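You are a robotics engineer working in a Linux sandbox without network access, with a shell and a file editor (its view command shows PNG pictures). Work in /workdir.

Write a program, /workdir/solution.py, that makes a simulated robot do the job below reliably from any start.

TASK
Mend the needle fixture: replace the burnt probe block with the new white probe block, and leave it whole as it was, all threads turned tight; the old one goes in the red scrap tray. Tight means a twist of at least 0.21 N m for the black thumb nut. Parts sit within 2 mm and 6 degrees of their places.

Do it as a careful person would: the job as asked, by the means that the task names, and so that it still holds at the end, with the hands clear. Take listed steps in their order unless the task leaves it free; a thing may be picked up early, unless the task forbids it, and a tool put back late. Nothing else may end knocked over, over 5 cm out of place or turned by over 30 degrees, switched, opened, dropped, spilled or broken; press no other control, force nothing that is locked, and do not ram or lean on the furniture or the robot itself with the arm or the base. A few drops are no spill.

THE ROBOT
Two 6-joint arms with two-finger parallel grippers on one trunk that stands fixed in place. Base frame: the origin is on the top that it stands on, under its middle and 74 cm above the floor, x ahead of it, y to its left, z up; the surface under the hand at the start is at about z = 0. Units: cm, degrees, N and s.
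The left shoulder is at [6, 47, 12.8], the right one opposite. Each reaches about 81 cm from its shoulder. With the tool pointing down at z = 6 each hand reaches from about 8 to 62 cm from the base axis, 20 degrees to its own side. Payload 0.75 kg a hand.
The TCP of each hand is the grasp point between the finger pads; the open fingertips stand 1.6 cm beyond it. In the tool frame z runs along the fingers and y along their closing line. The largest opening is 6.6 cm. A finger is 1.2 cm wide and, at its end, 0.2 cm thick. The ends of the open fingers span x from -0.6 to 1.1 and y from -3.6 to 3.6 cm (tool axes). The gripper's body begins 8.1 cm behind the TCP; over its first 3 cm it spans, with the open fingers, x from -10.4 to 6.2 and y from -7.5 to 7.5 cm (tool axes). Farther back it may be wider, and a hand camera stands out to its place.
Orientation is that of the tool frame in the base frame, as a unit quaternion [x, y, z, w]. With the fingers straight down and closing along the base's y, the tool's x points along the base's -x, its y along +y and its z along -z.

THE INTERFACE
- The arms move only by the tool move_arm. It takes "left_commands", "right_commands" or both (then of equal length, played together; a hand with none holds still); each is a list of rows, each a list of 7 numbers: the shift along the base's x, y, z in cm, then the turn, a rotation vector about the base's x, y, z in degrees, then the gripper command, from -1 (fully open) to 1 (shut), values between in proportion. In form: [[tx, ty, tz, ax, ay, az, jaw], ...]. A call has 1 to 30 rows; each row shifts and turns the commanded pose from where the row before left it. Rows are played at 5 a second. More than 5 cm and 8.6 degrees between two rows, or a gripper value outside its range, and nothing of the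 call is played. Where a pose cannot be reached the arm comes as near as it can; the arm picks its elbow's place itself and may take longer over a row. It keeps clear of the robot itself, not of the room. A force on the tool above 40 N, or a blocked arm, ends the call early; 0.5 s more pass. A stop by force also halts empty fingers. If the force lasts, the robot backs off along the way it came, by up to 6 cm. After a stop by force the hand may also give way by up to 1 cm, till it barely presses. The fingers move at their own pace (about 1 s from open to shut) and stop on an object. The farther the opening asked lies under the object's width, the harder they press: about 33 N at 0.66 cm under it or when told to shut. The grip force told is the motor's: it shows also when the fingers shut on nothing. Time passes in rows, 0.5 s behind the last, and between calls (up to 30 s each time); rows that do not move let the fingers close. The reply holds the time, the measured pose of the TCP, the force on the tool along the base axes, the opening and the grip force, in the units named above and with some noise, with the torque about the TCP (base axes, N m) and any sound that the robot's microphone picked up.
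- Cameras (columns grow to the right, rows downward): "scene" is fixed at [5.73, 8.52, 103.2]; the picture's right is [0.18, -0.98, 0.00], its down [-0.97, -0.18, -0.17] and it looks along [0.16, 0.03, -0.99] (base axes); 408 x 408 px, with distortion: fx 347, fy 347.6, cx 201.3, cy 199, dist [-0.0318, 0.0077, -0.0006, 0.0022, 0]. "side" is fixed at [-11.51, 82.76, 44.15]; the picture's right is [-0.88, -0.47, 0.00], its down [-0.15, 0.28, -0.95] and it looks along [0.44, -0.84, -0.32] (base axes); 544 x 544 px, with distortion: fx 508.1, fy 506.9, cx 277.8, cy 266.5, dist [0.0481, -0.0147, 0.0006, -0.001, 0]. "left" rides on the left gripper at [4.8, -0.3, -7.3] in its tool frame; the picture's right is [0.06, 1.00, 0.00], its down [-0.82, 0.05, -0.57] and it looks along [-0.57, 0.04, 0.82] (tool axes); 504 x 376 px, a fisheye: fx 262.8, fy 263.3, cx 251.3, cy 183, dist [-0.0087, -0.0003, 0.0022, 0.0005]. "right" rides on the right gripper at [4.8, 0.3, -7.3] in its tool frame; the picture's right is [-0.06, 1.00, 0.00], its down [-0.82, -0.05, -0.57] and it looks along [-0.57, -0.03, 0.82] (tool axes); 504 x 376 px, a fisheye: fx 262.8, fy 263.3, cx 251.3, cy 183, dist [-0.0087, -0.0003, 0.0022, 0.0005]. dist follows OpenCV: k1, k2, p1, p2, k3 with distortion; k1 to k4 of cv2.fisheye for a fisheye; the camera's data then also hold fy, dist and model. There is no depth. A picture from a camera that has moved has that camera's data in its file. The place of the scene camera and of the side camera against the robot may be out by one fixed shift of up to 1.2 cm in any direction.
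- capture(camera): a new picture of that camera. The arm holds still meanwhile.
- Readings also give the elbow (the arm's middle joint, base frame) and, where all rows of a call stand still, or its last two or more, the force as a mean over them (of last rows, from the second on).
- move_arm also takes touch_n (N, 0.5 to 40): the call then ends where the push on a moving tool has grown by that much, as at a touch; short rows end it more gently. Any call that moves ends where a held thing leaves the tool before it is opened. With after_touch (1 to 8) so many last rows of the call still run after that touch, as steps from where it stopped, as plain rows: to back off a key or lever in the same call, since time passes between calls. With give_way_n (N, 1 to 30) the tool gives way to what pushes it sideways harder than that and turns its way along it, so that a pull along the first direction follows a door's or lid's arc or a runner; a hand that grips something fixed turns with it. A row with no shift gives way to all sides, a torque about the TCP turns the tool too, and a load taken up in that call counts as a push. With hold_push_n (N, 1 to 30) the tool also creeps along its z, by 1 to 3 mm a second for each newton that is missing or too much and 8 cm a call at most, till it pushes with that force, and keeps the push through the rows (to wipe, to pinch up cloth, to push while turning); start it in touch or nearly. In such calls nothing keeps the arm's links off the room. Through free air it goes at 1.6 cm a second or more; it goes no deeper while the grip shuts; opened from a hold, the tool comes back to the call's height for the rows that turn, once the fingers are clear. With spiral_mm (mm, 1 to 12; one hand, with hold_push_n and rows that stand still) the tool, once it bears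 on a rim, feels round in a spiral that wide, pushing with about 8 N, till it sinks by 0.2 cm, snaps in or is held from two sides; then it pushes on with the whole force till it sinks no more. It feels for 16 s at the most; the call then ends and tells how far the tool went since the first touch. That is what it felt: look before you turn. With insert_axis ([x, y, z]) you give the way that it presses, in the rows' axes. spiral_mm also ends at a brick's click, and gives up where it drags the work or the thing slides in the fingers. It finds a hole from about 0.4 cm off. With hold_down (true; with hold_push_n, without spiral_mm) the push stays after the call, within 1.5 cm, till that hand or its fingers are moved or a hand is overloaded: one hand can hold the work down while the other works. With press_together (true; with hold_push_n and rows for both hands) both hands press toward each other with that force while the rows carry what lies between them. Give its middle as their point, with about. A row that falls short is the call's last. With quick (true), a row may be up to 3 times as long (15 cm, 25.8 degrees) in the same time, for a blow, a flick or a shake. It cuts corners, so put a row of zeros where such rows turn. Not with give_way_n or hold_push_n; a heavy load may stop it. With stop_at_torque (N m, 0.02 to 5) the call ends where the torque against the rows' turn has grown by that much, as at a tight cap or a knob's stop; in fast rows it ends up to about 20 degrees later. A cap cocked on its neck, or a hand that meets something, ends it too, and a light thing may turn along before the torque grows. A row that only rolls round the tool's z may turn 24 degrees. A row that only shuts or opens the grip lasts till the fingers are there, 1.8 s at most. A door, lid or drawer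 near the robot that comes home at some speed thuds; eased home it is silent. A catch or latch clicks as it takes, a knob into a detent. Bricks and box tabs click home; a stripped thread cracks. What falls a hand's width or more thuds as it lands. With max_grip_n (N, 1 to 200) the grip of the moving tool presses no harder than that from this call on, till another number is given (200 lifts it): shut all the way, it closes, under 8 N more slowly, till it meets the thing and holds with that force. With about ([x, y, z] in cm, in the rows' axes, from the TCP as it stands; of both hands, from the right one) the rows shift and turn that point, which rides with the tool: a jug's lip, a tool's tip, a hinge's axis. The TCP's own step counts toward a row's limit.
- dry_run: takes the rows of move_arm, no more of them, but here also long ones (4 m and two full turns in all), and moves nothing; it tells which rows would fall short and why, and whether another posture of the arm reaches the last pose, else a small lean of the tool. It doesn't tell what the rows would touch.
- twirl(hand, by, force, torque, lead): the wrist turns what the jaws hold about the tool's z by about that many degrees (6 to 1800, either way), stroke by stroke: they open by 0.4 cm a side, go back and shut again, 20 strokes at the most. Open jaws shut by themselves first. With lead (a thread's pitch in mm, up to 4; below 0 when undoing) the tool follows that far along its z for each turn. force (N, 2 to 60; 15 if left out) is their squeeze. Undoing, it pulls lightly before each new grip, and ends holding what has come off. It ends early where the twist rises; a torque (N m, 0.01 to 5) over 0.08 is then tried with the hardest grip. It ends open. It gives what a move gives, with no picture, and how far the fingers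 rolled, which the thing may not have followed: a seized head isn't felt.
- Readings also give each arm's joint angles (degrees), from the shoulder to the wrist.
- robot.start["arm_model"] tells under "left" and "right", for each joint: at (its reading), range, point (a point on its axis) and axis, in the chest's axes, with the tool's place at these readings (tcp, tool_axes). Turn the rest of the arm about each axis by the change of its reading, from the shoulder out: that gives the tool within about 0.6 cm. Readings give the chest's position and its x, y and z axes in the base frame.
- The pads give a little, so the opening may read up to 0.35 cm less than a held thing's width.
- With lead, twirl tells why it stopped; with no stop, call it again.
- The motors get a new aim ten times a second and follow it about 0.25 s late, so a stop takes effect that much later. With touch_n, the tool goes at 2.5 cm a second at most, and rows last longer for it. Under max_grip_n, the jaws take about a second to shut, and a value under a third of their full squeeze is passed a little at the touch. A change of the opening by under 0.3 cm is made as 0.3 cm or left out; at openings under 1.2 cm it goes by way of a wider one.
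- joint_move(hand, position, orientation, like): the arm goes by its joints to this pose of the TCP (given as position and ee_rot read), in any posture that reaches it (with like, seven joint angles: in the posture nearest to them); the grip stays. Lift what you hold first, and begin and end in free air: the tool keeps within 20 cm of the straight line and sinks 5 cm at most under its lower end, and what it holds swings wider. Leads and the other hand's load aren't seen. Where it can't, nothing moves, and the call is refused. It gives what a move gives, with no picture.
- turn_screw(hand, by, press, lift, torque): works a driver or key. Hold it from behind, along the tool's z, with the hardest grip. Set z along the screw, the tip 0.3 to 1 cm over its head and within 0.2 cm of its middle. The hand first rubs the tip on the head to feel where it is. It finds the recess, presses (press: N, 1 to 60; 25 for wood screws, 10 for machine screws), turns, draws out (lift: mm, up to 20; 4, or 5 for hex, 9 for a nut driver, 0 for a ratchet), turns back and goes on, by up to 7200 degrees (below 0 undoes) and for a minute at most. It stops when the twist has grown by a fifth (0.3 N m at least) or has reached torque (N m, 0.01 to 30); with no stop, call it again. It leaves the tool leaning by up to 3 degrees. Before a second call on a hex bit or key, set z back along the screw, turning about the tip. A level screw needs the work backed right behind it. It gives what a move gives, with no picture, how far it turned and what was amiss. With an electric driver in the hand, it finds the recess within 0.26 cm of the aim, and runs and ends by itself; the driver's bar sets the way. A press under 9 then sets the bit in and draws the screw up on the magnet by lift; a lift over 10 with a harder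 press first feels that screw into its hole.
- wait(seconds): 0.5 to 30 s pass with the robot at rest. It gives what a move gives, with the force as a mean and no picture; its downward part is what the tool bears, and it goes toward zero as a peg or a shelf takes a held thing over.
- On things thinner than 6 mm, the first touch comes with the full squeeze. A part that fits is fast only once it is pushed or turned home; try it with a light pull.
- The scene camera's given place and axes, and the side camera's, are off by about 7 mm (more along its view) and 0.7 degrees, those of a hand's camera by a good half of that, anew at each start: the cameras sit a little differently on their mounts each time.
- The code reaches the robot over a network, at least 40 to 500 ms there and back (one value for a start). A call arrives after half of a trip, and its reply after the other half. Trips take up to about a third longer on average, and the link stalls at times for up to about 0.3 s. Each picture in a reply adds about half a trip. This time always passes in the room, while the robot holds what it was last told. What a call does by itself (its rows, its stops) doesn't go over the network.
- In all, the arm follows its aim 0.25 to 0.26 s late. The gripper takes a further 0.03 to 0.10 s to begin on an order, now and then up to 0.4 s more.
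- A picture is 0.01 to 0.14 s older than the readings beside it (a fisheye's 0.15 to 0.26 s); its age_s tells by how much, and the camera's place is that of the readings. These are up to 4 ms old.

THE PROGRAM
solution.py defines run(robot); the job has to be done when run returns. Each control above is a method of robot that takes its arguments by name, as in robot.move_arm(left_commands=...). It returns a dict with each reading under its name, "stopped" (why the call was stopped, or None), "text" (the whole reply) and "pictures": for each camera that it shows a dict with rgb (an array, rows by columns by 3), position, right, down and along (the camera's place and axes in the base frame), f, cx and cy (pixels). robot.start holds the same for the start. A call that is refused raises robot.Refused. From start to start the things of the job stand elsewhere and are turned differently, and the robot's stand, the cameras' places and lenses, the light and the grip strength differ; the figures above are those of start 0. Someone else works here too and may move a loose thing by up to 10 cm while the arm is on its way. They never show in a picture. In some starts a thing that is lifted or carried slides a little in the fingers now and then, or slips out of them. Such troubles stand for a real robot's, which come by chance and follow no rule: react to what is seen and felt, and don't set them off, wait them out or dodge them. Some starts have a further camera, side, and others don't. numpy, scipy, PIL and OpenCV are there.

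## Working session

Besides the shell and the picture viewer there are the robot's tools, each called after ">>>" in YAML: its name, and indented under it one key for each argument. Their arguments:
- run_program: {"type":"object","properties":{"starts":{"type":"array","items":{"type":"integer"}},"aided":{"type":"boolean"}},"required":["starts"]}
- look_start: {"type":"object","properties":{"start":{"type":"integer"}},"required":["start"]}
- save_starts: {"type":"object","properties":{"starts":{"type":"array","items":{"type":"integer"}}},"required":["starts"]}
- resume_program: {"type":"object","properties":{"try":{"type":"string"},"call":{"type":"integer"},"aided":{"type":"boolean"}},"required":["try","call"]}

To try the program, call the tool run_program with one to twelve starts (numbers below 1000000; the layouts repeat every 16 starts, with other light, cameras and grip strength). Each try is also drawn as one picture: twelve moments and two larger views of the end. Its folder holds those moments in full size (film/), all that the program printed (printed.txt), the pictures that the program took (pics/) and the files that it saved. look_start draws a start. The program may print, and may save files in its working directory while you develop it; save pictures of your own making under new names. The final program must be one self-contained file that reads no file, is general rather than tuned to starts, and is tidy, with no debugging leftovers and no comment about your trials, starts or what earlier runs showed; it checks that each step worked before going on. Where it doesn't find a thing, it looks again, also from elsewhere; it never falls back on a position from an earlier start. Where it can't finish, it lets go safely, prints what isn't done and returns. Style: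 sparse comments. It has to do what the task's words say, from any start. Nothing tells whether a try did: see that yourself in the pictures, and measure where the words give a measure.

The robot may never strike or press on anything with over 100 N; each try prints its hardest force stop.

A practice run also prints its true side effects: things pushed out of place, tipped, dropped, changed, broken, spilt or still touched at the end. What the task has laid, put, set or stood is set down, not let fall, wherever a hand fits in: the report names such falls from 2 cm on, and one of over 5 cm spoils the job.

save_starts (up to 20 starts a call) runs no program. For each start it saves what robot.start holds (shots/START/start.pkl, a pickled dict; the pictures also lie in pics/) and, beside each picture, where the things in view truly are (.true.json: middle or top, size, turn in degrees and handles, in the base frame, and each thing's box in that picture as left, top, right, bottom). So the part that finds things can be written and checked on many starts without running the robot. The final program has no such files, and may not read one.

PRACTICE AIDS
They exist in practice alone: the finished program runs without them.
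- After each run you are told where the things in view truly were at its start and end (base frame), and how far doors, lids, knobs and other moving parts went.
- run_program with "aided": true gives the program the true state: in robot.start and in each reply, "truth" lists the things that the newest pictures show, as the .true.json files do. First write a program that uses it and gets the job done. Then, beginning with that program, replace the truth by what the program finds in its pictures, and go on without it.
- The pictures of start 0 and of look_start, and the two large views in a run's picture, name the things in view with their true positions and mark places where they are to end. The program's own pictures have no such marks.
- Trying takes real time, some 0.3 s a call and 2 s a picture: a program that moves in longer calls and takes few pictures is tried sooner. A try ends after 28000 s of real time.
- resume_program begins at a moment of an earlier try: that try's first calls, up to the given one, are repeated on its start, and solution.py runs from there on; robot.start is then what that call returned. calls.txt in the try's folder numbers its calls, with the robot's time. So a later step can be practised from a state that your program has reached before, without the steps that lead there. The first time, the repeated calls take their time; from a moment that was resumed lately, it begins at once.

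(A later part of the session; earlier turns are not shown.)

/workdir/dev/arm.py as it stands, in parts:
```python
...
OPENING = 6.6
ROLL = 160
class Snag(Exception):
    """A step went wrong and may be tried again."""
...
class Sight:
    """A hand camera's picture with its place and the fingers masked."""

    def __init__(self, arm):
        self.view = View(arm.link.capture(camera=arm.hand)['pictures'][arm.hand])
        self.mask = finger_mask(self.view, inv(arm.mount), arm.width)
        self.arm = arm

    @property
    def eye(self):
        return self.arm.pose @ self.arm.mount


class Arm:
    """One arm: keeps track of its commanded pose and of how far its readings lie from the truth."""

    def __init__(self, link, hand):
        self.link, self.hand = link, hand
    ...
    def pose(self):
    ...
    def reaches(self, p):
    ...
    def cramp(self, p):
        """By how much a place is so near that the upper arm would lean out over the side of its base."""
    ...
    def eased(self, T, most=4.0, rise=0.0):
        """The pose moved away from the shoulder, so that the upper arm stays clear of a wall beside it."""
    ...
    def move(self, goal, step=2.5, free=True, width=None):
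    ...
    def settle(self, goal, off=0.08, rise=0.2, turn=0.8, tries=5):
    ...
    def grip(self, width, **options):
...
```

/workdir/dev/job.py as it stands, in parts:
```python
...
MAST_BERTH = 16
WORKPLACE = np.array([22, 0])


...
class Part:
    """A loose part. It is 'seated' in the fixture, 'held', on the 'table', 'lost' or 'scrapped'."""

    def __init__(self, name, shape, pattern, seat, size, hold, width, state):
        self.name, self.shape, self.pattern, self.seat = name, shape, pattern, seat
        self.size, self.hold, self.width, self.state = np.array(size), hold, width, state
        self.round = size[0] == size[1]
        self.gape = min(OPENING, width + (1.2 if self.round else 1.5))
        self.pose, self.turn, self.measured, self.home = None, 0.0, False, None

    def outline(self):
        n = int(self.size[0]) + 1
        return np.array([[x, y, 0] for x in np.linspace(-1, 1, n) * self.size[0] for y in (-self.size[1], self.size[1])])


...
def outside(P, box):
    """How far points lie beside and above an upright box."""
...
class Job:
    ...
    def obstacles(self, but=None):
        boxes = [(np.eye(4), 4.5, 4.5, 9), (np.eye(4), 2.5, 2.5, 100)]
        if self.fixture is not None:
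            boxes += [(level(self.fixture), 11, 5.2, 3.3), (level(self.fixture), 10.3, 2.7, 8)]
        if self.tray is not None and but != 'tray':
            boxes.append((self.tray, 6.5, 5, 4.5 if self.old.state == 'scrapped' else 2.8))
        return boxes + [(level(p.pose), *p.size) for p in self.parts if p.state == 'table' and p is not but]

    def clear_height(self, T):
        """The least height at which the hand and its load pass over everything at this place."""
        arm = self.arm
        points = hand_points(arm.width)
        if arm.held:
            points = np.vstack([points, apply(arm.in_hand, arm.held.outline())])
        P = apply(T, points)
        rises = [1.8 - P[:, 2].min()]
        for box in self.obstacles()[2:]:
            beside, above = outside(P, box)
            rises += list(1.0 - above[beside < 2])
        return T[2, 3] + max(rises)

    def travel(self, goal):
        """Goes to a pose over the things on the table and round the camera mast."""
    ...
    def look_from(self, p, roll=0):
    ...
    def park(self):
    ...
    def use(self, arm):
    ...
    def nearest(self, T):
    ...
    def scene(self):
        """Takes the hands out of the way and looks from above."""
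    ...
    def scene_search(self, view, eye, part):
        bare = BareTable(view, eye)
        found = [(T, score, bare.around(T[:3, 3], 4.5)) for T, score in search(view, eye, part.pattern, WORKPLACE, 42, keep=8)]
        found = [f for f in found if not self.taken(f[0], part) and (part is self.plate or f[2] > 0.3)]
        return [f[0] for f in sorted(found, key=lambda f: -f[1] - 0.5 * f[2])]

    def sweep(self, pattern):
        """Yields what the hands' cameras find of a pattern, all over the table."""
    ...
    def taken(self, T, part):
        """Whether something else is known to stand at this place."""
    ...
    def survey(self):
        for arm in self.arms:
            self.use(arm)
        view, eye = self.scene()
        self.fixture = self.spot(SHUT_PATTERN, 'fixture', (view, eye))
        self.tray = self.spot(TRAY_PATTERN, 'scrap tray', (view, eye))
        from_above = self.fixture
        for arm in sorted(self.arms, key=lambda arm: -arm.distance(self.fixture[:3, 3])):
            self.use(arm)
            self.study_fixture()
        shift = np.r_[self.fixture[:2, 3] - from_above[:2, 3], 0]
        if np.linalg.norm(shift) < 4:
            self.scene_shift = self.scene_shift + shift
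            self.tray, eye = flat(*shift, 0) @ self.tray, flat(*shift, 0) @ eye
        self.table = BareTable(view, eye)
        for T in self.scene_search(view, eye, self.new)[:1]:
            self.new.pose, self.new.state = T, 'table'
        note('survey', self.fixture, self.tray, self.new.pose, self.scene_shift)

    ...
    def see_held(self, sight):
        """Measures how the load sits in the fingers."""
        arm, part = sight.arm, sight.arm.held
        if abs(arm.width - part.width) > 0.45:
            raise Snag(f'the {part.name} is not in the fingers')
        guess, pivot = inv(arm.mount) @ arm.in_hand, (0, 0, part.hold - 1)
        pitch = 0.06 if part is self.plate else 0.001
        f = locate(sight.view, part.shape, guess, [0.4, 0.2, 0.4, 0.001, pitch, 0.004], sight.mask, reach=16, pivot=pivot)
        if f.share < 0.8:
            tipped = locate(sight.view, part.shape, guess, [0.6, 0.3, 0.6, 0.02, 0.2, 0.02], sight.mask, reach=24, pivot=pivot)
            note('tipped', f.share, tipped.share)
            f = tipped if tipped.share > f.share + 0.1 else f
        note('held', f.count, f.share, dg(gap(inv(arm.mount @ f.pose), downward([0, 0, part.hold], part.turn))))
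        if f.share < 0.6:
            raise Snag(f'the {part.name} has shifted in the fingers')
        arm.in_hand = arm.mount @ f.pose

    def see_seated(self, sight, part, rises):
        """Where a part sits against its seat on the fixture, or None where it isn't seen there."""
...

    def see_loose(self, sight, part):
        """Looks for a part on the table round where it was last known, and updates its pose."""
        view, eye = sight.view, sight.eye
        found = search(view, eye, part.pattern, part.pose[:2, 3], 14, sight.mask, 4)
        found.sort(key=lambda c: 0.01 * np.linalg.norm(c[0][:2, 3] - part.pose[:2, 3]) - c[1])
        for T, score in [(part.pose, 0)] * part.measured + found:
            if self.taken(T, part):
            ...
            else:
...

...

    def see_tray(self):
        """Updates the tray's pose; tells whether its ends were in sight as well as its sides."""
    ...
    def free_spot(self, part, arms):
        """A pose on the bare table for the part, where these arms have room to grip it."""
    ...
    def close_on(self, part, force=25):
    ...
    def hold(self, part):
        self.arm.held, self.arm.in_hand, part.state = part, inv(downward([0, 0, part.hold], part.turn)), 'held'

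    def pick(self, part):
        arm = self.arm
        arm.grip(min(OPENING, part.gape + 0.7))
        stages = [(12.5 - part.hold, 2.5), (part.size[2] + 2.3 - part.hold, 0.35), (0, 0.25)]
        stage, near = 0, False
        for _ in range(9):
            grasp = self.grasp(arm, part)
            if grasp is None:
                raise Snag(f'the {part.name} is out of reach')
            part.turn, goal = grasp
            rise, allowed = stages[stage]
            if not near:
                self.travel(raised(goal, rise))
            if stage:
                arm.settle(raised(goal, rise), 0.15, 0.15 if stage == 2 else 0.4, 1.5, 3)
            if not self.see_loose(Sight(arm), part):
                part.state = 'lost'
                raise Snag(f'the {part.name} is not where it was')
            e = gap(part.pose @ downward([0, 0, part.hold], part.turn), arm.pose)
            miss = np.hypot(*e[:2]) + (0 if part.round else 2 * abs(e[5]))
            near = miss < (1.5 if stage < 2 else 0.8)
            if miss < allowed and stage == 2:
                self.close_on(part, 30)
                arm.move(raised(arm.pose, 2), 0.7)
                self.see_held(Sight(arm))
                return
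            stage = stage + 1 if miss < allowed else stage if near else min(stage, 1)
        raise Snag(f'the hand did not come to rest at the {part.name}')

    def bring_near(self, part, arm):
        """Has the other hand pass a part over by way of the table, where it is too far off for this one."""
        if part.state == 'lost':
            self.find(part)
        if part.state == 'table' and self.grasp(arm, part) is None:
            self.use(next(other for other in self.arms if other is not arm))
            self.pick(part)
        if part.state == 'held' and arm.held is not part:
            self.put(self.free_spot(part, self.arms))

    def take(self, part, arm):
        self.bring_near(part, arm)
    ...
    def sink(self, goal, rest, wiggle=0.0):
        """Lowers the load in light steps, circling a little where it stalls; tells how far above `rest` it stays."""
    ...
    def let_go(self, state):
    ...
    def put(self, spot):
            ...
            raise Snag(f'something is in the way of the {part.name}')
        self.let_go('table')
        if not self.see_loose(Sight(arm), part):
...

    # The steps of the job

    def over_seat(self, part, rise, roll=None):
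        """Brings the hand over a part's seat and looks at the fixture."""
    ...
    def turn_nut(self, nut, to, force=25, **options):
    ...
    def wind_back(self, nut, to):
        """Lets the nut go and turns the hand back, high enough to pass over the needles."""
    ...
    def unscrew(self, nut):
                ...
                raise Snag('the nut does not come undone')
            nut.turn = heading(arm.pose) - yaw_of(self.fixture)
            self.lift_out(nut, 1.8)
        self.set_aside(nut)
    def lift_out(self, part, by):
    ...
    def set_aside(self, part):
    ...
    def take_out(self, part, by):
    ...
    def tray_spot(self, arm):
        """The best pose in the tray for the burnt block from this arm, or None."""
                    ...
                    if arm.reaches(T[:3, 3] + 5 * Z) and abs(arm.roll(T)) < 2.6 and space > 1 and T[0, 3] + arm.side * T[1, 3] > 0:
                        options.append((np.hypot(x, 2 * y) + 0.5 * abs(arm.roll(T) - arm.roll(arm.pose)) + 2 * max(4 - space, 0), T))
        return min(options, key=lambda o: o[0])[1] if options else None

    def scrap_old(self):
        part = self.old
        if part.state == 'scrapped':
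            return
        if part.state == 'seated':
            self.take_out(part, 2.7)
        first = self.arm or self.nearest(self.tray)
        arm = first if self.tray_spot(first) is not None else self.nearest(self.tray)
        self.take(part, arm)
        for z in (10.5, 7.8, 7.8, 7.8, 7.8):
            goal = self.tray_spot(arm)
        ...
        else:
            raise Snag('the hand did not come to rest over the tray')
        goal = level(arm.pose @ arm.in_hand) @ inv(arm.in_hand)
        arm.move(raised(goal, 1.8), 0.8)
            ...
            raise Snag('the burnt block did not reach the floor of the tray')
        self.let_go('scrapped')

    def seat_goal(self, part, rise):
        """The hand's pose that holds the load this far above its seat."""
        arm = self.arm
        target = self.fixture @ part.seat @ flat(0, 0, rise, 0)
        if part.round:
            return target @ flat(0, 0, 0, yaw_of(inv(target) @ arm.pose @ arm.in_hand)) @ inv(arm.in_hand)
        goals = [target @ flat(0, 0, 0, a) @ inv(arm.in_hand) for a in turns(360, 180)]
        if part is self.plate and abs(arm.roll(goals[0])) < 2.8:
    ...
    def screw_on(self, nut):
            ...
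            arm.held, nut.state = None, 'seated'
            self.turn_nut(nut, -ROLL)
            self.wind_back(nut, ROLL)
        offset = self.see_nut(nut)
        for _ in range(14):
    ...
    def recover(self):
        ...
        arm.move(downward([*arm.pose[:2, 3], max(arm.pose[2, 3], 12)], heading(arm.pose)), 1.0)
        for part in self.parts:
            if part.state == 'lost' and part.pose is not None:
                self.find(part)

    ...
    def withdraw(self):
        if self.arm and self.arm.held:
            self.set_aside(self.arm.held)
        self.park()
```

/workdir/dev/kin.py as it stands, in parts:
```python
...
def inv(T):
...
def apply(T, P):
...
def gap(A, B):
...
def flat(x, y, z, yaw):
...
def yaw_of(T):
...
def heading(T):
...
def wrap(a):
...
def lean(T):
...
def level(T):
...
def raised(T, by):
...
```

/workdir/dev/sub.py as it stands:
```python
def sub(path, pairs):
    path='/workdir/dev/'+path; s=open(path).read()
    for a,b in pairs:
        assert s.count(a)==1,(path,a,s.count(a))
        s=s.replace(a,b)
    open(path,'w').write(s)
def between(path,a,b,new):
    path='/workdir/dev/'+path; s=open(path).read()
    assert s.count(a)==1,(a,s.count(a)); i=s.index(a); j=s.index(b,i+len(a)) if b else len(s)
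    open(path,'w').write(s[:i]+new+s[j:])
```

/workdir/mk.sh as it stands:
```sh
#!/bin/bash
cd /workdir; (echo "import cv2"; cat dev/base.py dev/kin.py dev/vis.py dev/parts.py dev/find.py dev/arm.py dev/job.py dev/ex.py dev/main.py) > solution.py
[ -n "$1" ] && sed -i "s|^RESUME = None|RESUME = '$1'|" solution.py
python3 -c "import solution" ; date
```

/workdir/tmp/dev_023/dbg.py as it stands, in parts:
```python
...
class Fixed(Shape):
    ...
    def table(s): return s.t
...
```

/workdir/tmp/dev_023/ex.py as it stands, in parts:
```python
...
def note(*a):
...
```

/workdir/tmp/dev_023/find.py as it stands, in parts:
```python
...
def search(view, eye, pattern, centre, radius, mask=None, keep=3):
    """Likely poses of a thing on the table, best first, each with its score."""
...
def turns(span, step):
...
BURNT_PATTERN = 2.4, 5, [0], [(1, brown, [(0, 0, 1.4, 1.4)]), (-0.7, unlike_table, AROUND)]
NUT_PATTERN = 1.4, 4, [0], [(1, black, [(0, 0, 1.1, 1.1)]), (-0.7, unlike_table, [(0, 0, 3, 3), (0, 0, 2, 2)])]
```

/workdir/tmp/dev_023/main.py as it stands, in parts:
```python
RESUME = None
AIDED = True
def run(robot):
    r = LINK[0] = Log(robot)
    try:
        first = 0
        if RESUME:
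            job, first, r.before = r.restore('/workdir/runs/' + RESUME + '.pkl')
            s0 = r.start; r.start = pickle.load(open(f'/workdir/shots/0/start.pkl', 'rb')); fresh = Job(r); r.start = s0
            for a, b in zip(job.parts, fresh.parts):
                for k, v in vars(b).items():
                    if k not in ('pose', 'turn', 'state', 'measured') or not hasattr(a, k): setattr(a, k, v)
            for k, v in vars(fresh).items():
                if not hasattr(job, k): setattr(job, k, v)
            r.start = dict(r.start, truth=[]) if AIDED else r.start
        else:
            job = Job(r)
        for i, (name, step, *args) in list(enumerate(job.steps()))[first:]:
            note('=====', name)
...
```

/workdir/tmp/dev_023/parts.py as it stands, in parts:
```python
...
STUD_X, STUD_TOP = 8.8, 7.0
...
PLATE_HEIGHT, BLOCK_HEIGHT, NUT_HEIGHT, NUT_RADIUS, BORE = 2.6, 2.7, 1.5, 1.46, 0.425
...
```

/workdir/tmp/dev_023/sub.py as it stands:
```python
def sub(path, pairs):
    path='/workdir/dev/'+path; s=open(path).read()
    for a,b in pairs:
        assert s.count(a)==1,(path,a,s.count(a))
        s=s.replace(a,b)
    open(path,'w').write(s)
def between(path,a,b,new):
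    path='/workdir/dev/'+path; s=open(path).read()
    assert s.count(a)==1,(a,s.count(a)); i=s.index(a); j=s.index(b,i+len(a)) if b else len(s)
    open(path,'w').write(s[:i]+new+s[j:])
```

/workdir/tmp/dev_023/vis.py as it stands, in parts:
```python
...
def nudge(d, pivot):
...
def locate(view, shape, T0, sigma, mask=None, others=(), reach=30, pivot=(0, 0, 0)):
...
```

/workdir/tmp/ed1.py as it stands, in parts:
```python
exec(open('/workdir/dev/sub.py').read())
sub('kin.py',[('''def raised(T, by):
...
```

```bash
cd /workdir && cat > tmp/ed2.py <<'E'
exec(open('/workdir/dev/sub.py').read())
sub('find.py',[("NUT_PATTERN =","SCRAP_PATTERN = 2.8, 3, [0], [(1, brown, [(0, 0, 1.3, 1.3)])]\nNUT_PATTERN =")])
sub('job.py',[
('''"""A loose part. It is 'seated' in the fixture, 'held', on the 'table', 'lost' or 'scrapped'."""''','''"""A part that is 'seated' in the fixture, 'held', 'lying' about, 'lost' or 'scrapped'."""'''),
('''    def outline(self):
''','''    @property
    def perched(self):
        return self.pose[2, 3] > 0.7 or lean(self.pose) > 4

    def box(self):
        return level(self.pose), *self.size[:2], self.pose[2, 3] + self.size @ np.abs(self.pose[2, :3])

    def outline(self):
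'''),
("[(level(p.pose), *p.size) for p in self.parts if p.state == 'table' and p is not but]","[part.box() for part in self.parts if part.state == 'lying' and part is not but]"),
("found = [f for f in found if not self.taken(f[0], part) and (part is self.plate or f[2] > 0.3)]","found = [f for f in found if part is self.plate or (f[2] > 0.3 and not self.taken(f[0], part))]"),
("self.new.pose, self.new.state = T, 'table'","self.new.pose, self.new.state = T, 'lying'"),
("if part.state == 'table' and self.grasp","if part.state == 'lying' and self.grasp"),
("self.let_go('table')","self.let_go('lying')"),
('''        self.arm.held, self.arm.in_hand, part.state = part,''','''        if part.round:
            part.turn = 0.0
        self.arm.held, self.arm.in_hand, part.state = part,'''),
('''            nut.turn = heading(arm.pose) - yaw_of(self.fixture)
''',''),
('''            self.turn_nut(nut, -ROLL)
            self.wind_back(nut, ROLL)
''','''            if np.hypot(*arm.in_hand[:2, 3]) < 0.25 and lean(arm.in_hand) < 3:
                self.turn_nut(nut, -ROLL)
            self.wind_back(nut, ROLL)
'''),
("WORKPLACE = np.array([22, 0])\n","WORKPLACE, FARTHEST = np.array([22, 0]), 44\n"),
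])
between('job.py',"        guess, pivot = inv(arm.mount) @ arm.in_hand","        note('held'",'''        guess, pivot = inv(arm.mount) @ arm.in_hand, (part.hold - 1) * Z
        pitch = 0.06 if part is self.plate else 0.001
        f = locate(sight.view, part.shape, guess, [0.4, 0.2, 0.4, 0.001, pitch, 0.004], sight.mask, reach=16, pivot=pivot)
        for tip in (0, 0.3, -0.3, 0.55, -0.55):
            if f.share < (0.7 if tip else 0.8):
                T = guess @ nudge(np.array([0, 0, 0, 0, tip, 0]), pivot)
                tipped = locate(sight.view, part.shape, T, [0.6, 0.3, 0.6, 0.02, 0.2, 0.02], sight.mask, reach=24, pivot=pivot)
                note('tipped', f.share, tipped.share)
                f = tipped if tipped.share > f.share + 0.1 else f
''')
between('job.py',"    def see_loose(self","    def see_tray(self",'''    def fit_small(self, sight, part):
        """A nut or a block that stands on the table."""
        view, eye = sight.view, sight.eye
        found = search(view, eye, part.pattern, part.pose[:2, 3], 14, sight.mask, 4)
        found.sort(key=lambda c: 0.01 * np.linalg.norm(c[0][:2, 3] - part.pose[:2, 3]) - c[1])
        sigma = [1.5, 1.5, 0.4, 0.025, 0.025, 0.01 if part.round else 0.3]
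        for T in [part.pose] * part.measured + [T for T, _ in found]:
            if self.taken(T, part):
                continue
            fits = []
            for turn in [0] if part.round or T is part.pose else turns(180, 22.5):
                guess = flat(*T[:2, 3], 0, yaw_of(part.pose) + turn)
                fits.append(locate(view, part.shape, inv(eye) @ guess, sigma, sight.mask, reach=16))
                if fits[-1].share > 0.9:
                    break
            f = max(fits, key=lambda f: f.share * f.count)
            note('small', part.name, f.count, f.share, eye @ f.pose)
            if f.share > 0.7 and f.count > 30:
                return f
        return None

    def fit_loose_plate(self, sight):
        """The plate on the table or, after a slip, slanting on top of other things."""
        view, eye, plate = sight.view, sight.eye, self.plate
        slants = [(0, 0), (0, 0.14), (0, -0.14), (0, 0.3), (0, -0.3), (0.35, 0), (-0.35, 0)]

        def guesses():
            if plate.measured:
                yield plate.pose
            for rise in (0, 3, 5.5, 1.5, 7):
                for T, _ in search(view, eye, (PLATE_HEIGHT + rise, *plate.pattern[1:]), plate.pose[:2, 3], 14, sight.mask, 2):
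                    T = flat(*T[:2, 3], rise, yaw_of(plate.pose) + wrap(2 * (yaw_of(T) - yaw_of(plate.pose))) / 2)
                    yield from (T @ nudge(np.array([0, 0, 0, *slant, 0]), PLATE_HEIGHT * Z) for slant in slants[:7 if rise else 1])

        best = None
        for T in guesses():
            sigma = [1.5, 1.5, 1, 0.2, 0.15, 0.3] if T[2, 3] > 0.7 or lean(T) > 4 else [1.5, 1.5, 0.4, 0.025, 0.025, 0.3]
            f = locate(view, plate.shape, inv(eye) @ T, sigma, sight.mask, reach=16, pivot=PLATE_HEIGHT * Z)
            if f.count > 60 and f.share > (best.share if best else 0.7):
                best = f
                note('plate', f.count, f.share, eye @ f.pose)
                if f.share > 0.85:
                    break
        return best

    def see_loose(self, sight, part):
        """Looks for a part round where it was last known, and updates its pose."""
        f = self.fit_loose_plate(sight) if part is self.plate else self.fit_small(sight, part)
        if f:
            part.pose, part.state, part.measured = sight.eye @ f.pose, 'lying', True
            if part is not self.plate or not part.perched:
                part.pose = raised(level(part.pose), part.pose[2, 3])
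        return bool(f)

    def see_scrapped(self, sight):
        found = search(sight.view, sight.eye, SCRAP_PATTERN, self.tray[:2, 3], 5, sight.mask, 2)
        note('scrapped?', [(apply(inv(self.tray), T[:3, 3]), score) for T, score in found])
        return any(score > 0.5 and outside(T[:3, 3], (self.tray, 5.5, 4, 0))[0] == 0 for T, score in found)

    def find(self, part):
        """Looks for a part from ever farther away."""
        part.state, last = 'lost', part.pose
        if part is not self.plate and last is not None and outside(last[:3, 3], (self.fixture @ part.seat, 0, 0, 0))[0] < 3:
            self.use(self.nearest(self.fixture @ part.seat)).grip(OPENING)
            if self.see_seated(self.over_seat(part, 4, 0 if part.round else None), part, (0, 0.4, 0.8)) is not None:
                part.state = 'seated'
                return

        def guesses():
            if last is not None:
                yield from ((last, roll) for roll in (0, 120, -120))
            yield from ((T, 0) for T in self.scene_search(*self.scene(), part)[:3])
            yield from ((T, 0) for T in self.sweep(part.pattern) if part is self.plate or not self.taken(T, part))

        for T, roll in guesses():
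            if T[0, 3] > FARTHEST:
                continue
            self.use(self.arm if self.arm and self.arm.reaches(T[:3, 3]) else self.nearest(T))
            sight = self.look_from([*T[:2, 3], 18 if part is self.plate else 15], roll)
            if part is self.old and self.see_scrapped(sight):
                part.state = 'scrapped'
                return
            part.pose, part.measured = T, False
            if self.see_loose(sight, part):
                return
            part.pose = last
        raise Snag(f'the {part.name} is not to be seen')

''')
between('job.py',"    def pick(self","    def bring_near(self",'''    def pick(self, part):
        arm = self.arm
        arm.grip(min(OPENING, part.gape + 0.7))
        stages = [(12.5 - part.hold, 2.5), (part.size[2] + 2.3 - part.hold, 0.35), (0, 0.25)]

        def aim():
            grasp = self.grasp(arm, part)
            if grasp is None:
                raise Snag(f'the {part.name} is out of reach')
            part.turn, goal = grasp
            return arm.eased(goal @ flat(0, 0, -stages[stage][0], 0), 0 if stage else 4)

        stage = 0
        for _ in range(9):
            goal = aim()
            if stage == 0 or np.hypot(*gap(goal, arm.pose)[:2]) > 1.5:
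                self.travel(goal)
            if stage:
                arm.settle(goal, 0.15, 0.15 if stage == 2 else 0.4, 1.5, 3)
            if not self.see_loose(Sight(arm), part):
                part.state = 'lost'
                raise Snag(f'the {part.name} is not where it was')
            e = gap(aim(), arm.pose)
            miss = np.hypot(*e[:2]) + (0 if part.round else 2 * abs(e[5]))
            if miss < stages[stage][1]:
                stage += 1
            elif miss > 0.8:
                stage = min(stage, 1)
            if stage == len(stages):
                break
        else:
            raise Snag(f'the hand did not come to rest at the {part.name}')
        self.close_on(part, 30)
        if part is self.plate and part.perched:
            bottom = part.box()[3] - PLATE_HEIGHT
            arm.move(raised(level(part.pose), bottom) @ inv(arm.in_hand), 0.4)
            self.lift_out(part, max(STUD_TOP + 1.8 - bottom, 0.9))
        else:
            arm.move(raised(arm.pose, 2), 0.7)
            self.see_held(Sight(arm))

''')
sub('job.py',[('''    # The steps of the job
''','''    def lay_down(self):
        """Sets the load down by touch alone."""
        arm = self.arm
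        goal = self.free_spot(arm.held, [arm]) @ inv(arm.in_hand)
        self.travel(raised(goal, 4))
        self.sink(goal, 0)
        self.let_go('lost')

    # The steps of the job
'''),
('''                        options.append((np.hypot(x, 2 * y) + 0.5 * abs(arm.roll(T) - arm.roll(arm.pose)) + 2 * max(4 - space, 0), T))
''','''                        cost = np.hypot(x, 2 * y) + 0.5 * abs(arm.roll(T) - arm.roll(arm.pose))
                        options.append((cost + 2 * max(4 - space, 0) + 2 * arm.cramp(T[:3, 3] + 4 * Z), T))
'''),
('''        self.let_go('scrapped')
''','''        self.let_go('scrapped')
        if not self.see_scrapped(Sight(arm)):
            part.state = 'lost'
            raise Snag('the burnt block is not to be seen in the tray')
'''),
('''        for part in self.parts:
            if part.state == 'lost' and part.pose is not None:
''','''        if arm.held:
            try:
                self.see_held(Sight(arm))
            except Snag:
                self.lay_down()
        for part in self.parts:
            if part.state == 'lost' and part.pose is not None:
'''),
('''            self.set_aside(self.arm.held)
        self.park()''','''            self.lay_down()
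        self.park()'''),
])
between('job.py',"        for z in (10.5, 7.8, 7.8, 7.8, 7.8):","        else:\n            raise Snag('the hand did not come to rest over",'''        sure = False
        for high in (10.5, 14, 17, 12, 15, 10.5):
            goal, before = self.tray_spot(arm), self.tray
            if goal is None:
                raise Snag('the tray is out of reach')
            self.travel(raised(level(goal @ arm.in_hand), 4.5) @ inv(arm.in_hand) if sure else arm.eased(raised(goal, high - goal[2, 3])))
            low = sure
            sure = self.see_tray() or (sure and np.hypot(*gap(self.tray, before)[:2]) < 1.5)
            if low and sure and np.all(np.abs(apply(inv(self.tray), arm.pose[:3, 3])[:2]) < [3.4, 1.9]):
                break
''')
sub('job.py',[('''        if part.state == 'scrapped':
            return
        if part.state == 'seated':
            self.take_out(part, 2.7)
        first''','''        if part.state == 'scrapped':
            return
        if part.state == 'seated':
            self.take_out(part, 2.7)
        first''')])
E
python3 tmp/ed2.py; grep -n "'table'" dev/job.py; ./mk.sh; grep -h "loose guide" runs/02[123]*/notes.txt | awk '{print int($8*20)/20}' | sort | uniq -c
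```

```text
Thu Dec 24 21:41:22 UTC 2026
      1 0.5
      1 0.75
      1 0.8
     11 0.85
     32 0.9
     50 0.95
      6 1
```

```bash
cd /workdir && cat > tmp/ed3.py <<'E'
exec(open('/workdir/dev/sub.py').read())
sub('job.py',[('''            self.travel(raised(level(goal @ arm.in_hand), 4.5) @ inv(arm.in_hand) if sure else arm.eased(raised(goal, high - goal[2, 3])))
            low = sure
''','''            low = sure
            self.travel(raised(goal, 7.8 - goal[2, 3]) if low else arm.eased(raised(goal, high - goal[2, 3])))
''')])
sub('main.py',[('''        for i, (name, step, *args) in list''','''        if DROPS: drops(job, r)
        for i, (name, step, *args) in list'''),
('AIDED = True\n','''AIDED = True
DROPS = False
def drops(job, r):
    rng = np.random.default_rng(int(abs(r.start['right_position'][0] * 1000 + r.start['left_position'][1] * 77777)))
    left = [2]
    plain = Job.insert
    def insert(self, part, entry, rest):
        if part is self.plate and left[0]:
            left[0] -= 1
            d = rng.uniform(-1, 1, 3) * [1.5, 6, 0.2] * (1 if left[0] else 0.2)
            self.travel(self.fixture @ flat(d[0], d[1], 0, d[2]) @ inv(self.fixture) @ self.seat_goal(part, 5))
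            self.arm.grip(6.6); self.arm.grip(6.6); self.arm.move(raised(self.arm.pose, 4)); self.arm.grip(0)
            note('DROPPED', d)
            raise Snag('test drop')
        return plain(self, part, entry, rest)
    Job.insert = insert
''')])
E
python3 tmp/ed3.py; ./mk.sh; sed -i 's/^DROPS = False/DROPS = True/' solution.py; cat tmp/st.py
```

```text
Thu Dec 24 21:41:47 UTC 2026
import sys,glob,re,numpy as np
np.set_printoptions(precision=2,suppress=True,linewidth=200)
for pat in sys.argv[1:]:
    F=[]
    for d in sorted(glob.glob(f'/workdir/runs/{pat}*')):
        t=open(d+'/notes.txt').read() if glob.glob(d+'/notes.txt') else open(d+'/printed.txt').read()
        F+=[list(map(float,m.split())) for m in re.findall(r'turned \w+ \[([^\]]*)\]',t)]
        for l in t.split('\n'):
            if 'SNAG' in l: print(d[14:],l[:150])
    F=np.array(F); print(pat,len(F),'side',np.percentile(np.hypot(F[:,0],F[:,1]),[50,90,99]),'z',np.percentile(F[:,2],[1,10,50,90,99]))
```

>>> run_program:
  starts: [94,88,81,83,85,90]
  aided: true

```text
start 94: the program crashed; ended at 673 s after 374 calls; force stops 2, the hardest at 51 N; side effects: none; picture: runs/024_start94/film.png
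truly, at the start (base frame, cm): needle fixture middle [28.9, 15.3, 3.5], turned -131.0 degrees; blue probe block middle [31.9, 19.3, 3.9], turned -131.0 degrees; white probe block middle [26.5, -18.7, 2.1], turned -132.0 degrees; yellow probe block middle [25.4, 11.7, 3.9], turned -131.0 degrees; green guide plate middle [28.7, 15.5, 4.3], turned -131.0 degrees; black thumb nut middle [34.4, 22.2, 6.4], turned -131.0 degrees; black thumb nut middle [22.9, 8.8, 6.4], turned -131.0 degrees; burnt probe block middle [28.7, 15.5, 3.9], turned -131.0 degrees; red scrap tray top [10.3, -16.3, 0.4], turned 69.0 degrees; fixture leaflet middle [53.6, 4.4, 13.3], turned -84.0 degrees; red scrap tray middle [10.3, -16.3, 1.4], turned 69.0 degrees
truly, at the end (base frame, cm): needle fixture middle [29.2, 15.6, 3.5], turned -131.0 degrees; blue probe block middle [32.3, 19.6, 3.9], turned -131.0 degrees; white probe block middle [-8.4, 19.2, 1.8], turned 24.0 degrees; yellow probe block middle [25.7, 12.1, 3.9], turned -131.0 degrees; green guide plate middle [24.5, 30.8, 1.3], turned -130.0 degrees; black thumb nut middle [12.1, 20.2, 0.8], turned -75.0 degrees; black thumb nut middle [4.1, 17.9, 0.8], turned -166.0 degrees; burnt probe block middle [10.3, -16.5, 2.5], turned 159.0 degrees; red scrap tray top [10.4, -16.3, 0.4], turned 69.0 degrees; red scrap tray middle [10.4, -16.3, 1.4], turned 69.0 degrees
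pped in row 4 (left hand): the force on the tool passed its limit at 51 N (the readings are from after the stop); the commanded pose is now the measured one
NOT DONE fit the white block
solution.py:666: RuntimeWarning: invalid value encountered in sqrt
  return np.sqrt(59.5 ** 2 - (z + 7.65) ** 2)
  r = _umath_linalg.det(a, signature=signature)
Traceback (most recent call last):
  File "solution.py", line 1734, in run
    print('NOT DONE', name); job.attempt(job.withdraw); return
                             ~~~~~~~~~~~^^^^^^^^^^^^^^
  File "solution.py", line 1664, in attempt
    step(*args)
    ~~~~^^^^^^^
  File "solution.py", line 1678, in withdraw
    self.park()
    ~~~~~~~~~^^
  File "solution.py", line 932, in park
    self.travel(self.arm.facing([28, self.arm.side * 43, 17]))
    ~~~~~~~~~~~^^^^^^^^^^^^^^^^^^^^^^^^^^^^^^^^^^^^^^^^^^^^^^^
  File "solution.py", line 924, in travel
    arm.follow(path)
    ~~~~~~~~~~^^^^^^
  File "solution.py", line 714, in follow
    ahead = self.chain.solve(self.within_reach(T), q + self.bias) - self.bias
            ~~~~~~~~~~~~~~~~^^^^^^^^^^^^^^^^^^^^^^^^^^^^^^^^^^^^^
  File "solution.py", line 120, in solve
    e = gap(T, F)
  File "solution.py", line 52, in gap
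    return np.r_[A[:3, 3] - B[:3, 3], rotvec(A[:3, :3] @ B[:3, :3].T)]
                                      ~~~~~~^^^^^^^^^^^^^^^^^^^^^^^^^
  File "solution.py", line 46, in rotvec
    return Rot.from_matrix(R).as_rotvec()
           ~~~~~~~~~~~~~~~^^^
  File "scipy/spatial/transform/_rotation.pyx", line 1159, in scipy.spatial.transform._rotation.Rotation.from_matrix
numpy.linalg.LinAlgError: SVD did not converge

start 88: the program ran to its end; ended at 614 s after 290 calls; force stops 4, the hardest at 47 N; side effects: none; picture: runs/024_start88/film.png
truly, at the start (base frame, cm): needle fixture middle [35.8, 15.1, 3.5], turned -102.0 degrees; blue probe block middle [36.5, 20.1, 3.9], turned -102.0 degrees; white probe block middle [20.4, -5.5, 2.1], turned -49.0 degrees; yellow probe block middle [34.3, 10.3, 3.9], turned -102.0 degrees; green guide plate middle [35.4, 15.2, 4.3], turned -102.0 degrees; black thumb nut middle [37.3, 23.8, 6.4], turned -102.0 degrees; black thumb nut middle [33.5, 6.6, 6.4], turned -102.0 degrees; burnt probe block middle [35.4, 15.2, 3.9], turned -102.0 degrees; red scrap tray top [15.8, 8.2, 0.4], turned 94.0 degrees; fixture leaflet middle [56.9, 6.4, 13.3], turned -85.0 degrees; red scrap tray middle [15.8, 8.2, 1.4], turned 94.0 degrees; needle bin middle [63.5, 57.0, 3.0], turned -90.0 degrees
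truly, at the end (base frame, cm): needle fixture middle [35.8, 15.1, 3.5], turned -102.0 degrees; blue probe block middle [36.5, 20.1, 3.9], turned -102.0 degrees; white probe block middle [35.4, 15.2, 3.9], turned -102.0 degrees; yellow probe block middle [34.3, 10.3, 3.9], turned -102.0 degrees; green guide plate middle [21.1, 16.2, 1.3], turned -60.0 degrees; black thumb nut middle [29.6, 34.8, 0.8], turned -85.0 degrees; black thumb nut middle [24.1, 24.0, 0.8], turned -100.0 degrees; burnt probe block middle [15.3, 6.5, 2.5], turned -83.0 degrees; red scrap tray top [14.9, 6.0, 0.4], turned 97.0 degrees; needle bin middle [63.5, 57.0, 3.0], turned -90.0 degrees; red scrap tray middle [14.9, 6.0, 1.4], turned 97.0 degrees
test drop
the guide plate is not where it was
stopped in row 3 (left hand): the force on the tool passed its limit at 46 N (the readings are from after the stop); the commanded pose is now the measured one
stopped in row 3 (left hand): the force on the tool passed its limit at 42 N (the readings are from after the stop); the commanded pose is now the measured one
stopped in row 3 (left hand): the force on the tool passed its limit at 47 N (the readings are from after the stop); the commanded pose is now the measured one
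stopped in row 3 (left hand): the force on the tool passed its limit at 41 N (the readings are from after the stop); the commanded pose is now the measured one
NOT DONE put the plate back

start 81: the program ran to its end; ended at 767 s after 494 calls; force stops 0; side effects: none; picture: runs/024_start81/film.png
truly, at the start (base frame, cm): needle fixture middle [35.0, 8.2, 3.5], turned -101.0 degrees; blue probe block middle [35.5, 13.2, 3.9], turned -101.0 degrees; white probe block middle [13.5, -23.6, 2.1], turned -180.0 degrees; yellow probe block middle [33.7, 3.4, 3.9], turned -101.0 degrees; green guide plate middle [34.6, 8.3, 4.3], turned -101.0 degrees; black thumb nut middle [36.2, 16.9, 6.4], turned -101.0 degrees; black thumb nut middle [33.0, -0.4, 6.4], turned -101.0 degrees; burnt probe block middle [34.6, 8.3, 3.9], turned -101.0 degrees; red scrap tray top [17.7, -8.1, 0.4], turned -162.0 degrees; fixture leaflet middle [59.4, -4.6, 13.3], turned -90.0 degrees; red scrap tray middle [17.7, -8.1, 1.4], turned -162.0 degrees
truly, at the end (base frame, cm): needle fixture middle [34.7, 8.3, 3.5], turned -100.0 degrees; blue probe block middle [35.3, 13.3, 3.9], turned -100.0 degrees; white probe block middle [34.4, 8.4, 3.9], turned 80.0 degrees; yellow probe block middle [33.5, 3.4, 3.9], turned -100.0 degrees; green guide plate middle [34.4, 8.3, 4.3], turned -100.0 degrees; black thumb nut middle [35.9, 17.0, 6.4], turned 75.0 degrees; black thumb nut middle [32.8, -0.3, 6.4], turned -37.0 degrees; burnt probe block middle [17.6, -7.9, 2.5], turned -71.0 degrees; red scrap tray top [17.7, -8.1, 0.4], turned -162.0 degrees; needle bin middle [63.5, 52.0, 3.0], turned -90.0 degrees; red scrap tray middle [17.7, -8.1, 1.4], turned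 -162.0 degrees
the white block is not where it was
test drop
test drop
nut tightened to 0.43 N m as read
nut tightened to 0.40 N m as read
ALL DONE

start 83: the program ran to its end; ended at 659 s after 372 calls; force stops 5, the hardest at 45 N; side effects: none; picture: runs/024_start83/film.png
truly, at the start (base frame, cm): needle fixture middle [30.1, 7.6, 3.5], turned -97.0 degrees; blue probe block middle [30.3, 12.6, 3.9], turned -97.0 degrees; white probe block middle [17.9, -17.5, 2.1], turned -36.0 degrees; yellow probe block middle [29.1, 2.6, 3.9], turned -97.0 degrees; green guide plate middle [29.7, 7.6, 4.3], turned -97.0 degrees; black thumb nut middle [30.8, 16.3, 6.4], turned -97.0 degrees; black thumb nut middle [28.7, -1.1, 6.4], turned -97.0 degrees; burnt probe block middle [29.7, 7.6, 3.9], turned -97.0 degrees; red scrap tray top [3.0, -12.2, 0.4], turned -2.0 degrees; fixture leaflet middle [51.0, 1.0, 13.3], turned -97.0 degrees; red scrap tray middle [3.0, -12.2, 1.4], turned -2.0 degrees; needle bin middle [58.5, 47.0, 3.0], turned -90.0 degrees
truly, at the end (base frame, cm): needle fixture middle [30.0, 7.6, 3.5], turned -97.0 degrees; blue probe block middle [30.3, 12.6, 3.9], turned -97.0 degrees; white probe block middle [29.7, 7.6, 3.9], turned -97.0 degrees; yellow probe block middle [29.1, 2.7, 3.9], turned -97.0 degrees; green guide plate middle [20.1, 7.7, 1.3], turned -97.0 degrees; black thumb nut middle [25.9, 30.0, 0.8], turned -83.0 degrees; black thumb nut middle [26.2, -15.4, 0.8], turned -97.0 degrees; burnt probe block middle [2.1, -13.2, 2.5], turned -2.0 degrees; red scrap tray top [3.0, -12.2, 0.4], turned -2.0 degrees; needle bin middle [58.5, 47.0, 3.0], turned -90.0 degrees; red scrap tray middle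 [3.0, -12.2, 1.4], turned -2.0 degrees
test drop
stopped in row 3 (left hand): the force on the tool passed its limit at 45 N (the readings are from after the stop); the commanded pose is now the measured one
stopped in row 3 (left hand): the force on the tool passed its limit at 44 N (the readings are from after the stop); the commanded pose is now the measured one
stopped in row 3 (left hand): the force on the tool passed its limit at 44 N (the readings are from after the stop); the commanded pose is now the measured one
stopped in row 3 (left hand): the force on the tool passed its limit at 42 N (the readings are from after the stop); the commanded pose is now the measured one
stopped in row 3 (left hand): the force on the tool passed its limit at 40 N (the readings are from after the stop); the commanded pose is now the measured one
NOT DONE put the plate back

start 85: the program ran to its end; ended at 795 s after 430 calls; force stops 0; side effects: none; picture: runs/024_start85/film.png
truly, at the start (base frame, cm): needle fixture middle [34.2, 1.5, 3.5], turned -98.0 degrees; blue probe block middle [34.5, 6.5, 3.9], turned -98.0 degrees; white probe block middle [32.5, -21.9, 2.1], turned 46.0 degrees; yellow probe block middle [33.1, -3.4, 3.9], turned -98.0 degrees; green guide plate middle [33.8, 1.5, 4.3], turned -98.0 degrees; black thumb nut middle [35.0, 10.3, 6.4], turned -98.0 degrees; black thumb nut middle [32.6, -7.2, 6.4], turned -98.0 degrees; burnt probe block middle [33.8, 1.5, 3.9], turned -98.0 degrees; red scrap tray top [15.9, -15.3, 0.4], turned -125.0 degrees; fixture leaflet middle [54.7, -8.0, 13.3], turned -89.0 degrees; red scrap tray middle [15.9, -15.3, 1.4], turned -125.0 degrees; needle bin middle [58.5, 42.0, 3.0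], turned -90.0 degrees
truly, at the end (base frame, cm): needle fixture middle [34.2, 1.5, 3.5], turned -98.0 degrees; blue probe block middle [34.5, 6.5, 3.9], turned -98.0 degrees; white probe block middle [33.8, 1.5, 3.9], turned 82.0 degrees; yellow probe block middle [33.1, -3.4, 3.9], turned -98.0 degrees; green guide plate middle [44.7, 1.8, 3.0], turned -89.0 degrees; black thumb nut middle [30.3, 23.2, 0.8], turned -90.0 degrees; black thumb nut middle [29.8, -20.9, 0.8], turned -119.0 degrees; burnt probe block middle [16.2, -15.5, 2.5], turned -35.0 degrees; red scrap tray top [15.9, -15.3, 0.4], turned -125.0 degrees; needle bin middle [58.5, 42.0, 3.0], turned -90.0 degrees; red scrap tray middle [15.9, -15.3, 1.4], turned -125.0 degrees; fixture leaflet middle [54.7, -8.0, 13.3], turned -90.0 degrees
test drop
the guide plate is not to be seen
the guide plate is not to be seen
the guide plate is not to be seen
the guide plate is not to be seen
the guide plate is not to be seen
NOT DONE put the plate back

start 90: the program ran to its end; ended at 914 s after 424 calls; force stops 0; side effects: none; picture: runs/024_start90/film.png
truly, at the start (base frame, cm): needle fixture middle [35.7, 10.3, 3.5], turned -92.0 degrees; blue probe block middle [35.6, 15.3, 3.9], turned -92.0 degrees; white probe block middle [11.8, -27.7, 2.1], turned -170.0 degrees; yellow probe block middle [35.2, 5.3, 3.9], turned -92.0 degrees; green guide plate middle [35.4, 10.3, 4.3], turned -92.0 degrees; black thumb nut middle [35.8, 19.1, 6.4], turned -92.0 degrees; black thumb nut middle [35.0, 1.5, 6.4], turned -92.0 degrees; burnt probe block middle [35.4, 10.3, 3.9], turned -92.0 degrees; red scrap tray top [26.7, -16.2, 0.4], turned -9.0 degrees; red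 scrap tray middle [26.7, -16.2, 1.4], turned -9.0 degrees; fixture leaflet middle [55.0, 4.6, 13.3], turned -85.0 degrees
truly, at the end (base frame, cm): needle fixture middle [35.7, 10.2, 3.5], turned -92.0 degrees; blue probe block middle [35.6, 15.3, 3.9], turned -92.0 degrees; white probe block middle [35.4, 10.3, 3.9], turned 87.0 degrees; yellow probe block middle [35.2, 5.3, 3.9], turned -92.0 degrees; green guide plate middle [39.8, 9.9, 5.7], turned -92.0 degrees; black thumb nut middle [29.9, 30.9, 0.8], turned -76.0 degrees; black thumb nut middle [19.1, 15.8, 0.8], turned -106.0 degrees; burnt probe block middle [26.4, -16.3, 2.5], turned -99.0 degrees; red scrap tray top [26.7, -16.2, 0.4], turned -9.0 degrees; red scrap tray middle [26.7, -16.2, 1.4], turned -9.0 degrees; needle bin middle [63.5, 47.0, 3.0], turned -90.0 degrees
test drop
test drop
the guide plate is not to be seen
the guide plate is not to be seen
the guide plate is not to be seen
the guide plate is not to be seen
NOT DONE put the plate back
```

```bash
cd /workdir && sed -n '/MARK 6/,$p' runs/024_start94/notes.txt | cut -c1-210 | head -70; grep -h "scrapped?" runs/024*/notes.txt | cut -c1-200; python3 tmp/lean.py 024 | grep -E "leant|blocked"
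```

```text
MARK 6 call 246
[246 447] ===== fit the white block
[250 457] small white block 116 1.00 [23.53 -6.12 -0.07 32.18  0.69]
[252 460] small white block 113 0.98 [23.57 -6.11 -0.06 32.48  0.63]
[254 462] small white block 100 0.89 [23.58 -6.1  -0.05 32.36  0.41]
[257 465] held 74 0.95 [ 0.05 -0.   -0.05  0.    0.    0.02]
[259 469] tipped 0.65 0.71
[259 469] tipped 0.65 0.77
[259 469] held 41 0.77 [  0.77  -0.81  -0.24  -0.05 -17.3    0.03]
[259 469] see 132 0.92 [ 0.09  0.03 -0.   -0.14  0.46  0.  ] [  28.36   15.66    0.   -130.72    0.46] [0.02 0.01 0.02]
[261 472] tipped 0.74 0.72
[261 472] held 39 0.74 [  0.77  -0.81  -0.27  -0.06 -17.3    0.02]
[261 472] see 145 0.87 [-0.04 -0.15 -0.   -0.24  0.38  0.08] [  28.37   15.83   -0.   -130.88    0.43] [0.01 0.01 0.01]
[261 472] line up 0.24 3.11 [-0.14 -0.18 -0.09 -0.33  0.22 -0.27]
[265 476] tipped 0.71 0.66
[265 476] held 45 0.71 [  0.93  -0.79  -0.12  -0.06 -17.3    0.02]
[265 476] see 137 0.88 [-0.06 -0.06  0.02 -0.36  0.22 -0.01] [  28.37   15.82   -0.02 -130.74    0.4 ] [0.02 0.01 0.02]
[265 476] line up 0.47 1.64 [-0.3  -0.35  0.09 -0.78 -0.32 -9.24]
[269 481] tipped 0.65 0.62
[269 481] tipped 0.65 0.65
[269 481] tipped 0.65 0.68
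[269 481] tipped 0.65 0.72
[269 481] tipped 0.65 0.71
[269 481] held 49 0.65 [  0.34  -1.13   0.04  -0.05 -17.3    0.05]
[269 481] see 148 0.88 [-0.04 -0.04  0.   -0.41  0.13 -0.08] [  28.36   15.81   -0.   -130.58    0.4 ] [0.02 0.01 0.02]
[269 481] line up 0.70 1.49 [-0.1   0.41 -0.05 -0.45  0.14 -7.96]
[273 486] tipped 0.73 0.71
[273 486] held 37 0.73 [  0.81  -1.15  -0.07  -0.05 -17.3    0.09]
[273 486] see 115 0.89 [-0.05 -0.02  0.01 -0.37  0.11  0.04] [  28.36   15.79   -0.01 -130.6     0.36] [0.02 0.01 0.01]
[273 486] line up 0.30 1.61 [-0.07 -0.31  0.06  0.22 -0.32 -8.33]
[277 490] tipped 0.67 0.84
[277 490] held 43 0.84 [  0.79  -1.16  -0.49   0.54 -19.19   0.65]
[277 490] see 133 0.88 [-0.03 -0.01 -0.   -0.37  0.09  0.03] [  28.34   15.78    0.   -130.53    0.36] [0.02 0.01 0.01]
[277 490] line up 0.33 2.05 [-0.11 -0.17  0.48 -2.15  1.1  -9.04]
[281 495] held 45 0.88 [  0.7   -1.18  -0.43   0.54 -19.19   0.67]
[281 495] see 120 0.92 [-0.06 -0.03  0.01 -0.29  0.03 -0.21] [  28.36   15.78   -0.01 -130.23    0.27] [0.02 0.01 0.02]
[281 495] line up 0.32 1.81 [ 0.02 -0.15  0.28 -0.27 -0.55 -9.61]
[285 499] held 42 0.82 [  0.84  -1.18  -0.34   0.53 -19.19   0.63]
[285 499] see 122 0.89 [-0.04 -0.02  0.02 -0.28  0.06  0.08] [  28.34   15.77   -0.02 -130.44    0.27] [0.02 0.01 0.01]
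[285 499] line up 0.32 1.49 [ -0.02  -0.15  -0.05  -0.43  -0.05 -10.02]
[286 501] sink 0 0.75 [ 0.15  0.1   0.99 -0.37  0.19 -9.58] [-5.7 -9.7 23.9]
[287 503] SNAG stopped in row 5 (left hand): the force on the tool passed its limit at 41 N (the readings are from after the stop); the commanded pose is now the measured one
      truth needl[28.9, 15.3, 3.5]-131/0 white[30.5, 15.6, 5.1]-139/0 green[24.5, 30.8, 1.3]-130/0 black[12.1, 20.2, 0.8]-75/0 black[4.1, 17.9, 0.8]-166/0 burnt[10.3, -16.5, 2.5]159/0
[290 506] tipped 0.77 0.87
[290 506] held 40 0.77 [  0.89  -1.11  -0.29   0.54 -19.19   0.66]
[292 509] tipped 0.66 0.77
[292 509] held 45 0.77 [  1.43  -1.13  -0.47   1.33 -19.95   1.08]
[292 509] see 155 0.92 [ 0.01  0.04 -0.01 -0.23  0.04 -0.  ] [  28.32   15.75    0.01 -130.44    0.23] [0.02 0.01 0.02]
[296 513] tipped 0.63 0.56
[296 513] tipped 0.63 0.65
[296 513] tipped 0.63 0.59
[296 513] tipped 0.63 0.62
[296 513] tipped 0.63 0.60
[296 513] held 33 0.63 [  1.1   -1.15  -0.48   1.33 -19.95   1.06]
[296 513] see 148 0.95 [-0.03  0.01  0.01 -0.29  0.02 -0.19] [  28.34   15.74   -0.01 -130.2     0.27] [0.01 0.01 0.01]
[296 513] line up 0.68 3.35 [ 0.28  0.25  0.16 -0.13 -0.28 -9.21]
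[300 518] tipped 0.66 0.69
[300 518] tipped 0.66 0.60
[300 518] tipped 0.66 0.60
[300 518] tipped 0.66 0.74
[300 518] tipped 0.66 0.62
[300 518] held 33 0.66 [  0.97  -1.35  -0.38   1.33 -19.95   1.05]
[300 518] see 141 1.00 [-0.03 -0.02  0.03 -0.26 -0.03 -0.01] [  28.34   15.76   -0.03 -130.26    0.24] [0.01 0.02 0.01]
[300 518] line up 0.57 3.13 [ 0.07  0.2  -0.07 -0.37 -0.17 -8.02]
[304 523] tipped 0.59 0.65
[304 523] tipped 0.59 0.65
[304 523] tipped 0.59 0.61
[304 523] tipped 0.59 0.66
[304 523] tipped 0.59 0.62
[304 523] held 44 0.59 [  0.31  -1.16  -0.38   1.32 -19.95   1.04]
[225 374] scrapped? [(array([-0.07, -0.24,  0.  ]), np.float32(0.8808711))]
[238 411] scrapped? [(array([ 0.05, -1.  ,  0.  ]), np.float32(0.91669214)), (array([-0.27,  4.99,  0.  ]), np.float32(0.47161672))]
[255 410] scrapped? [(array([ 0.08, -0.55,  0.  ]), np.float32(0.88586855))]
[190 377] scrapped? [(array([-0.25,  0.02,  0.  ]), np.float32(0.8994355))]
[237 433] scrapped? [(array([0.24, 0.06, 0.  ]), np.float32(0.8869935)), (array([0.22, 4.98, 0.  ]), np.float32(0.28758663))]
[221 405] scrapped? []
[223 412] scrapped? [(array([ 1.55, -4.76,  0.  ]), np.float32(0.73559797))]
[246 447] scrapped? [(array([-0.35, -0.44,  0.  ]), np.float32(0.8915402))]
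024_start94 354 the left wrist leant on something, up to 17 N [21.4, 45.1, 0.0, 87.9, 61.3, 125.2, -72.6] [10.4, -23.5, 0.0, 124.4, -1.5, 80.5, -0.1]
1 the left wrist leant on something, up to # N
```

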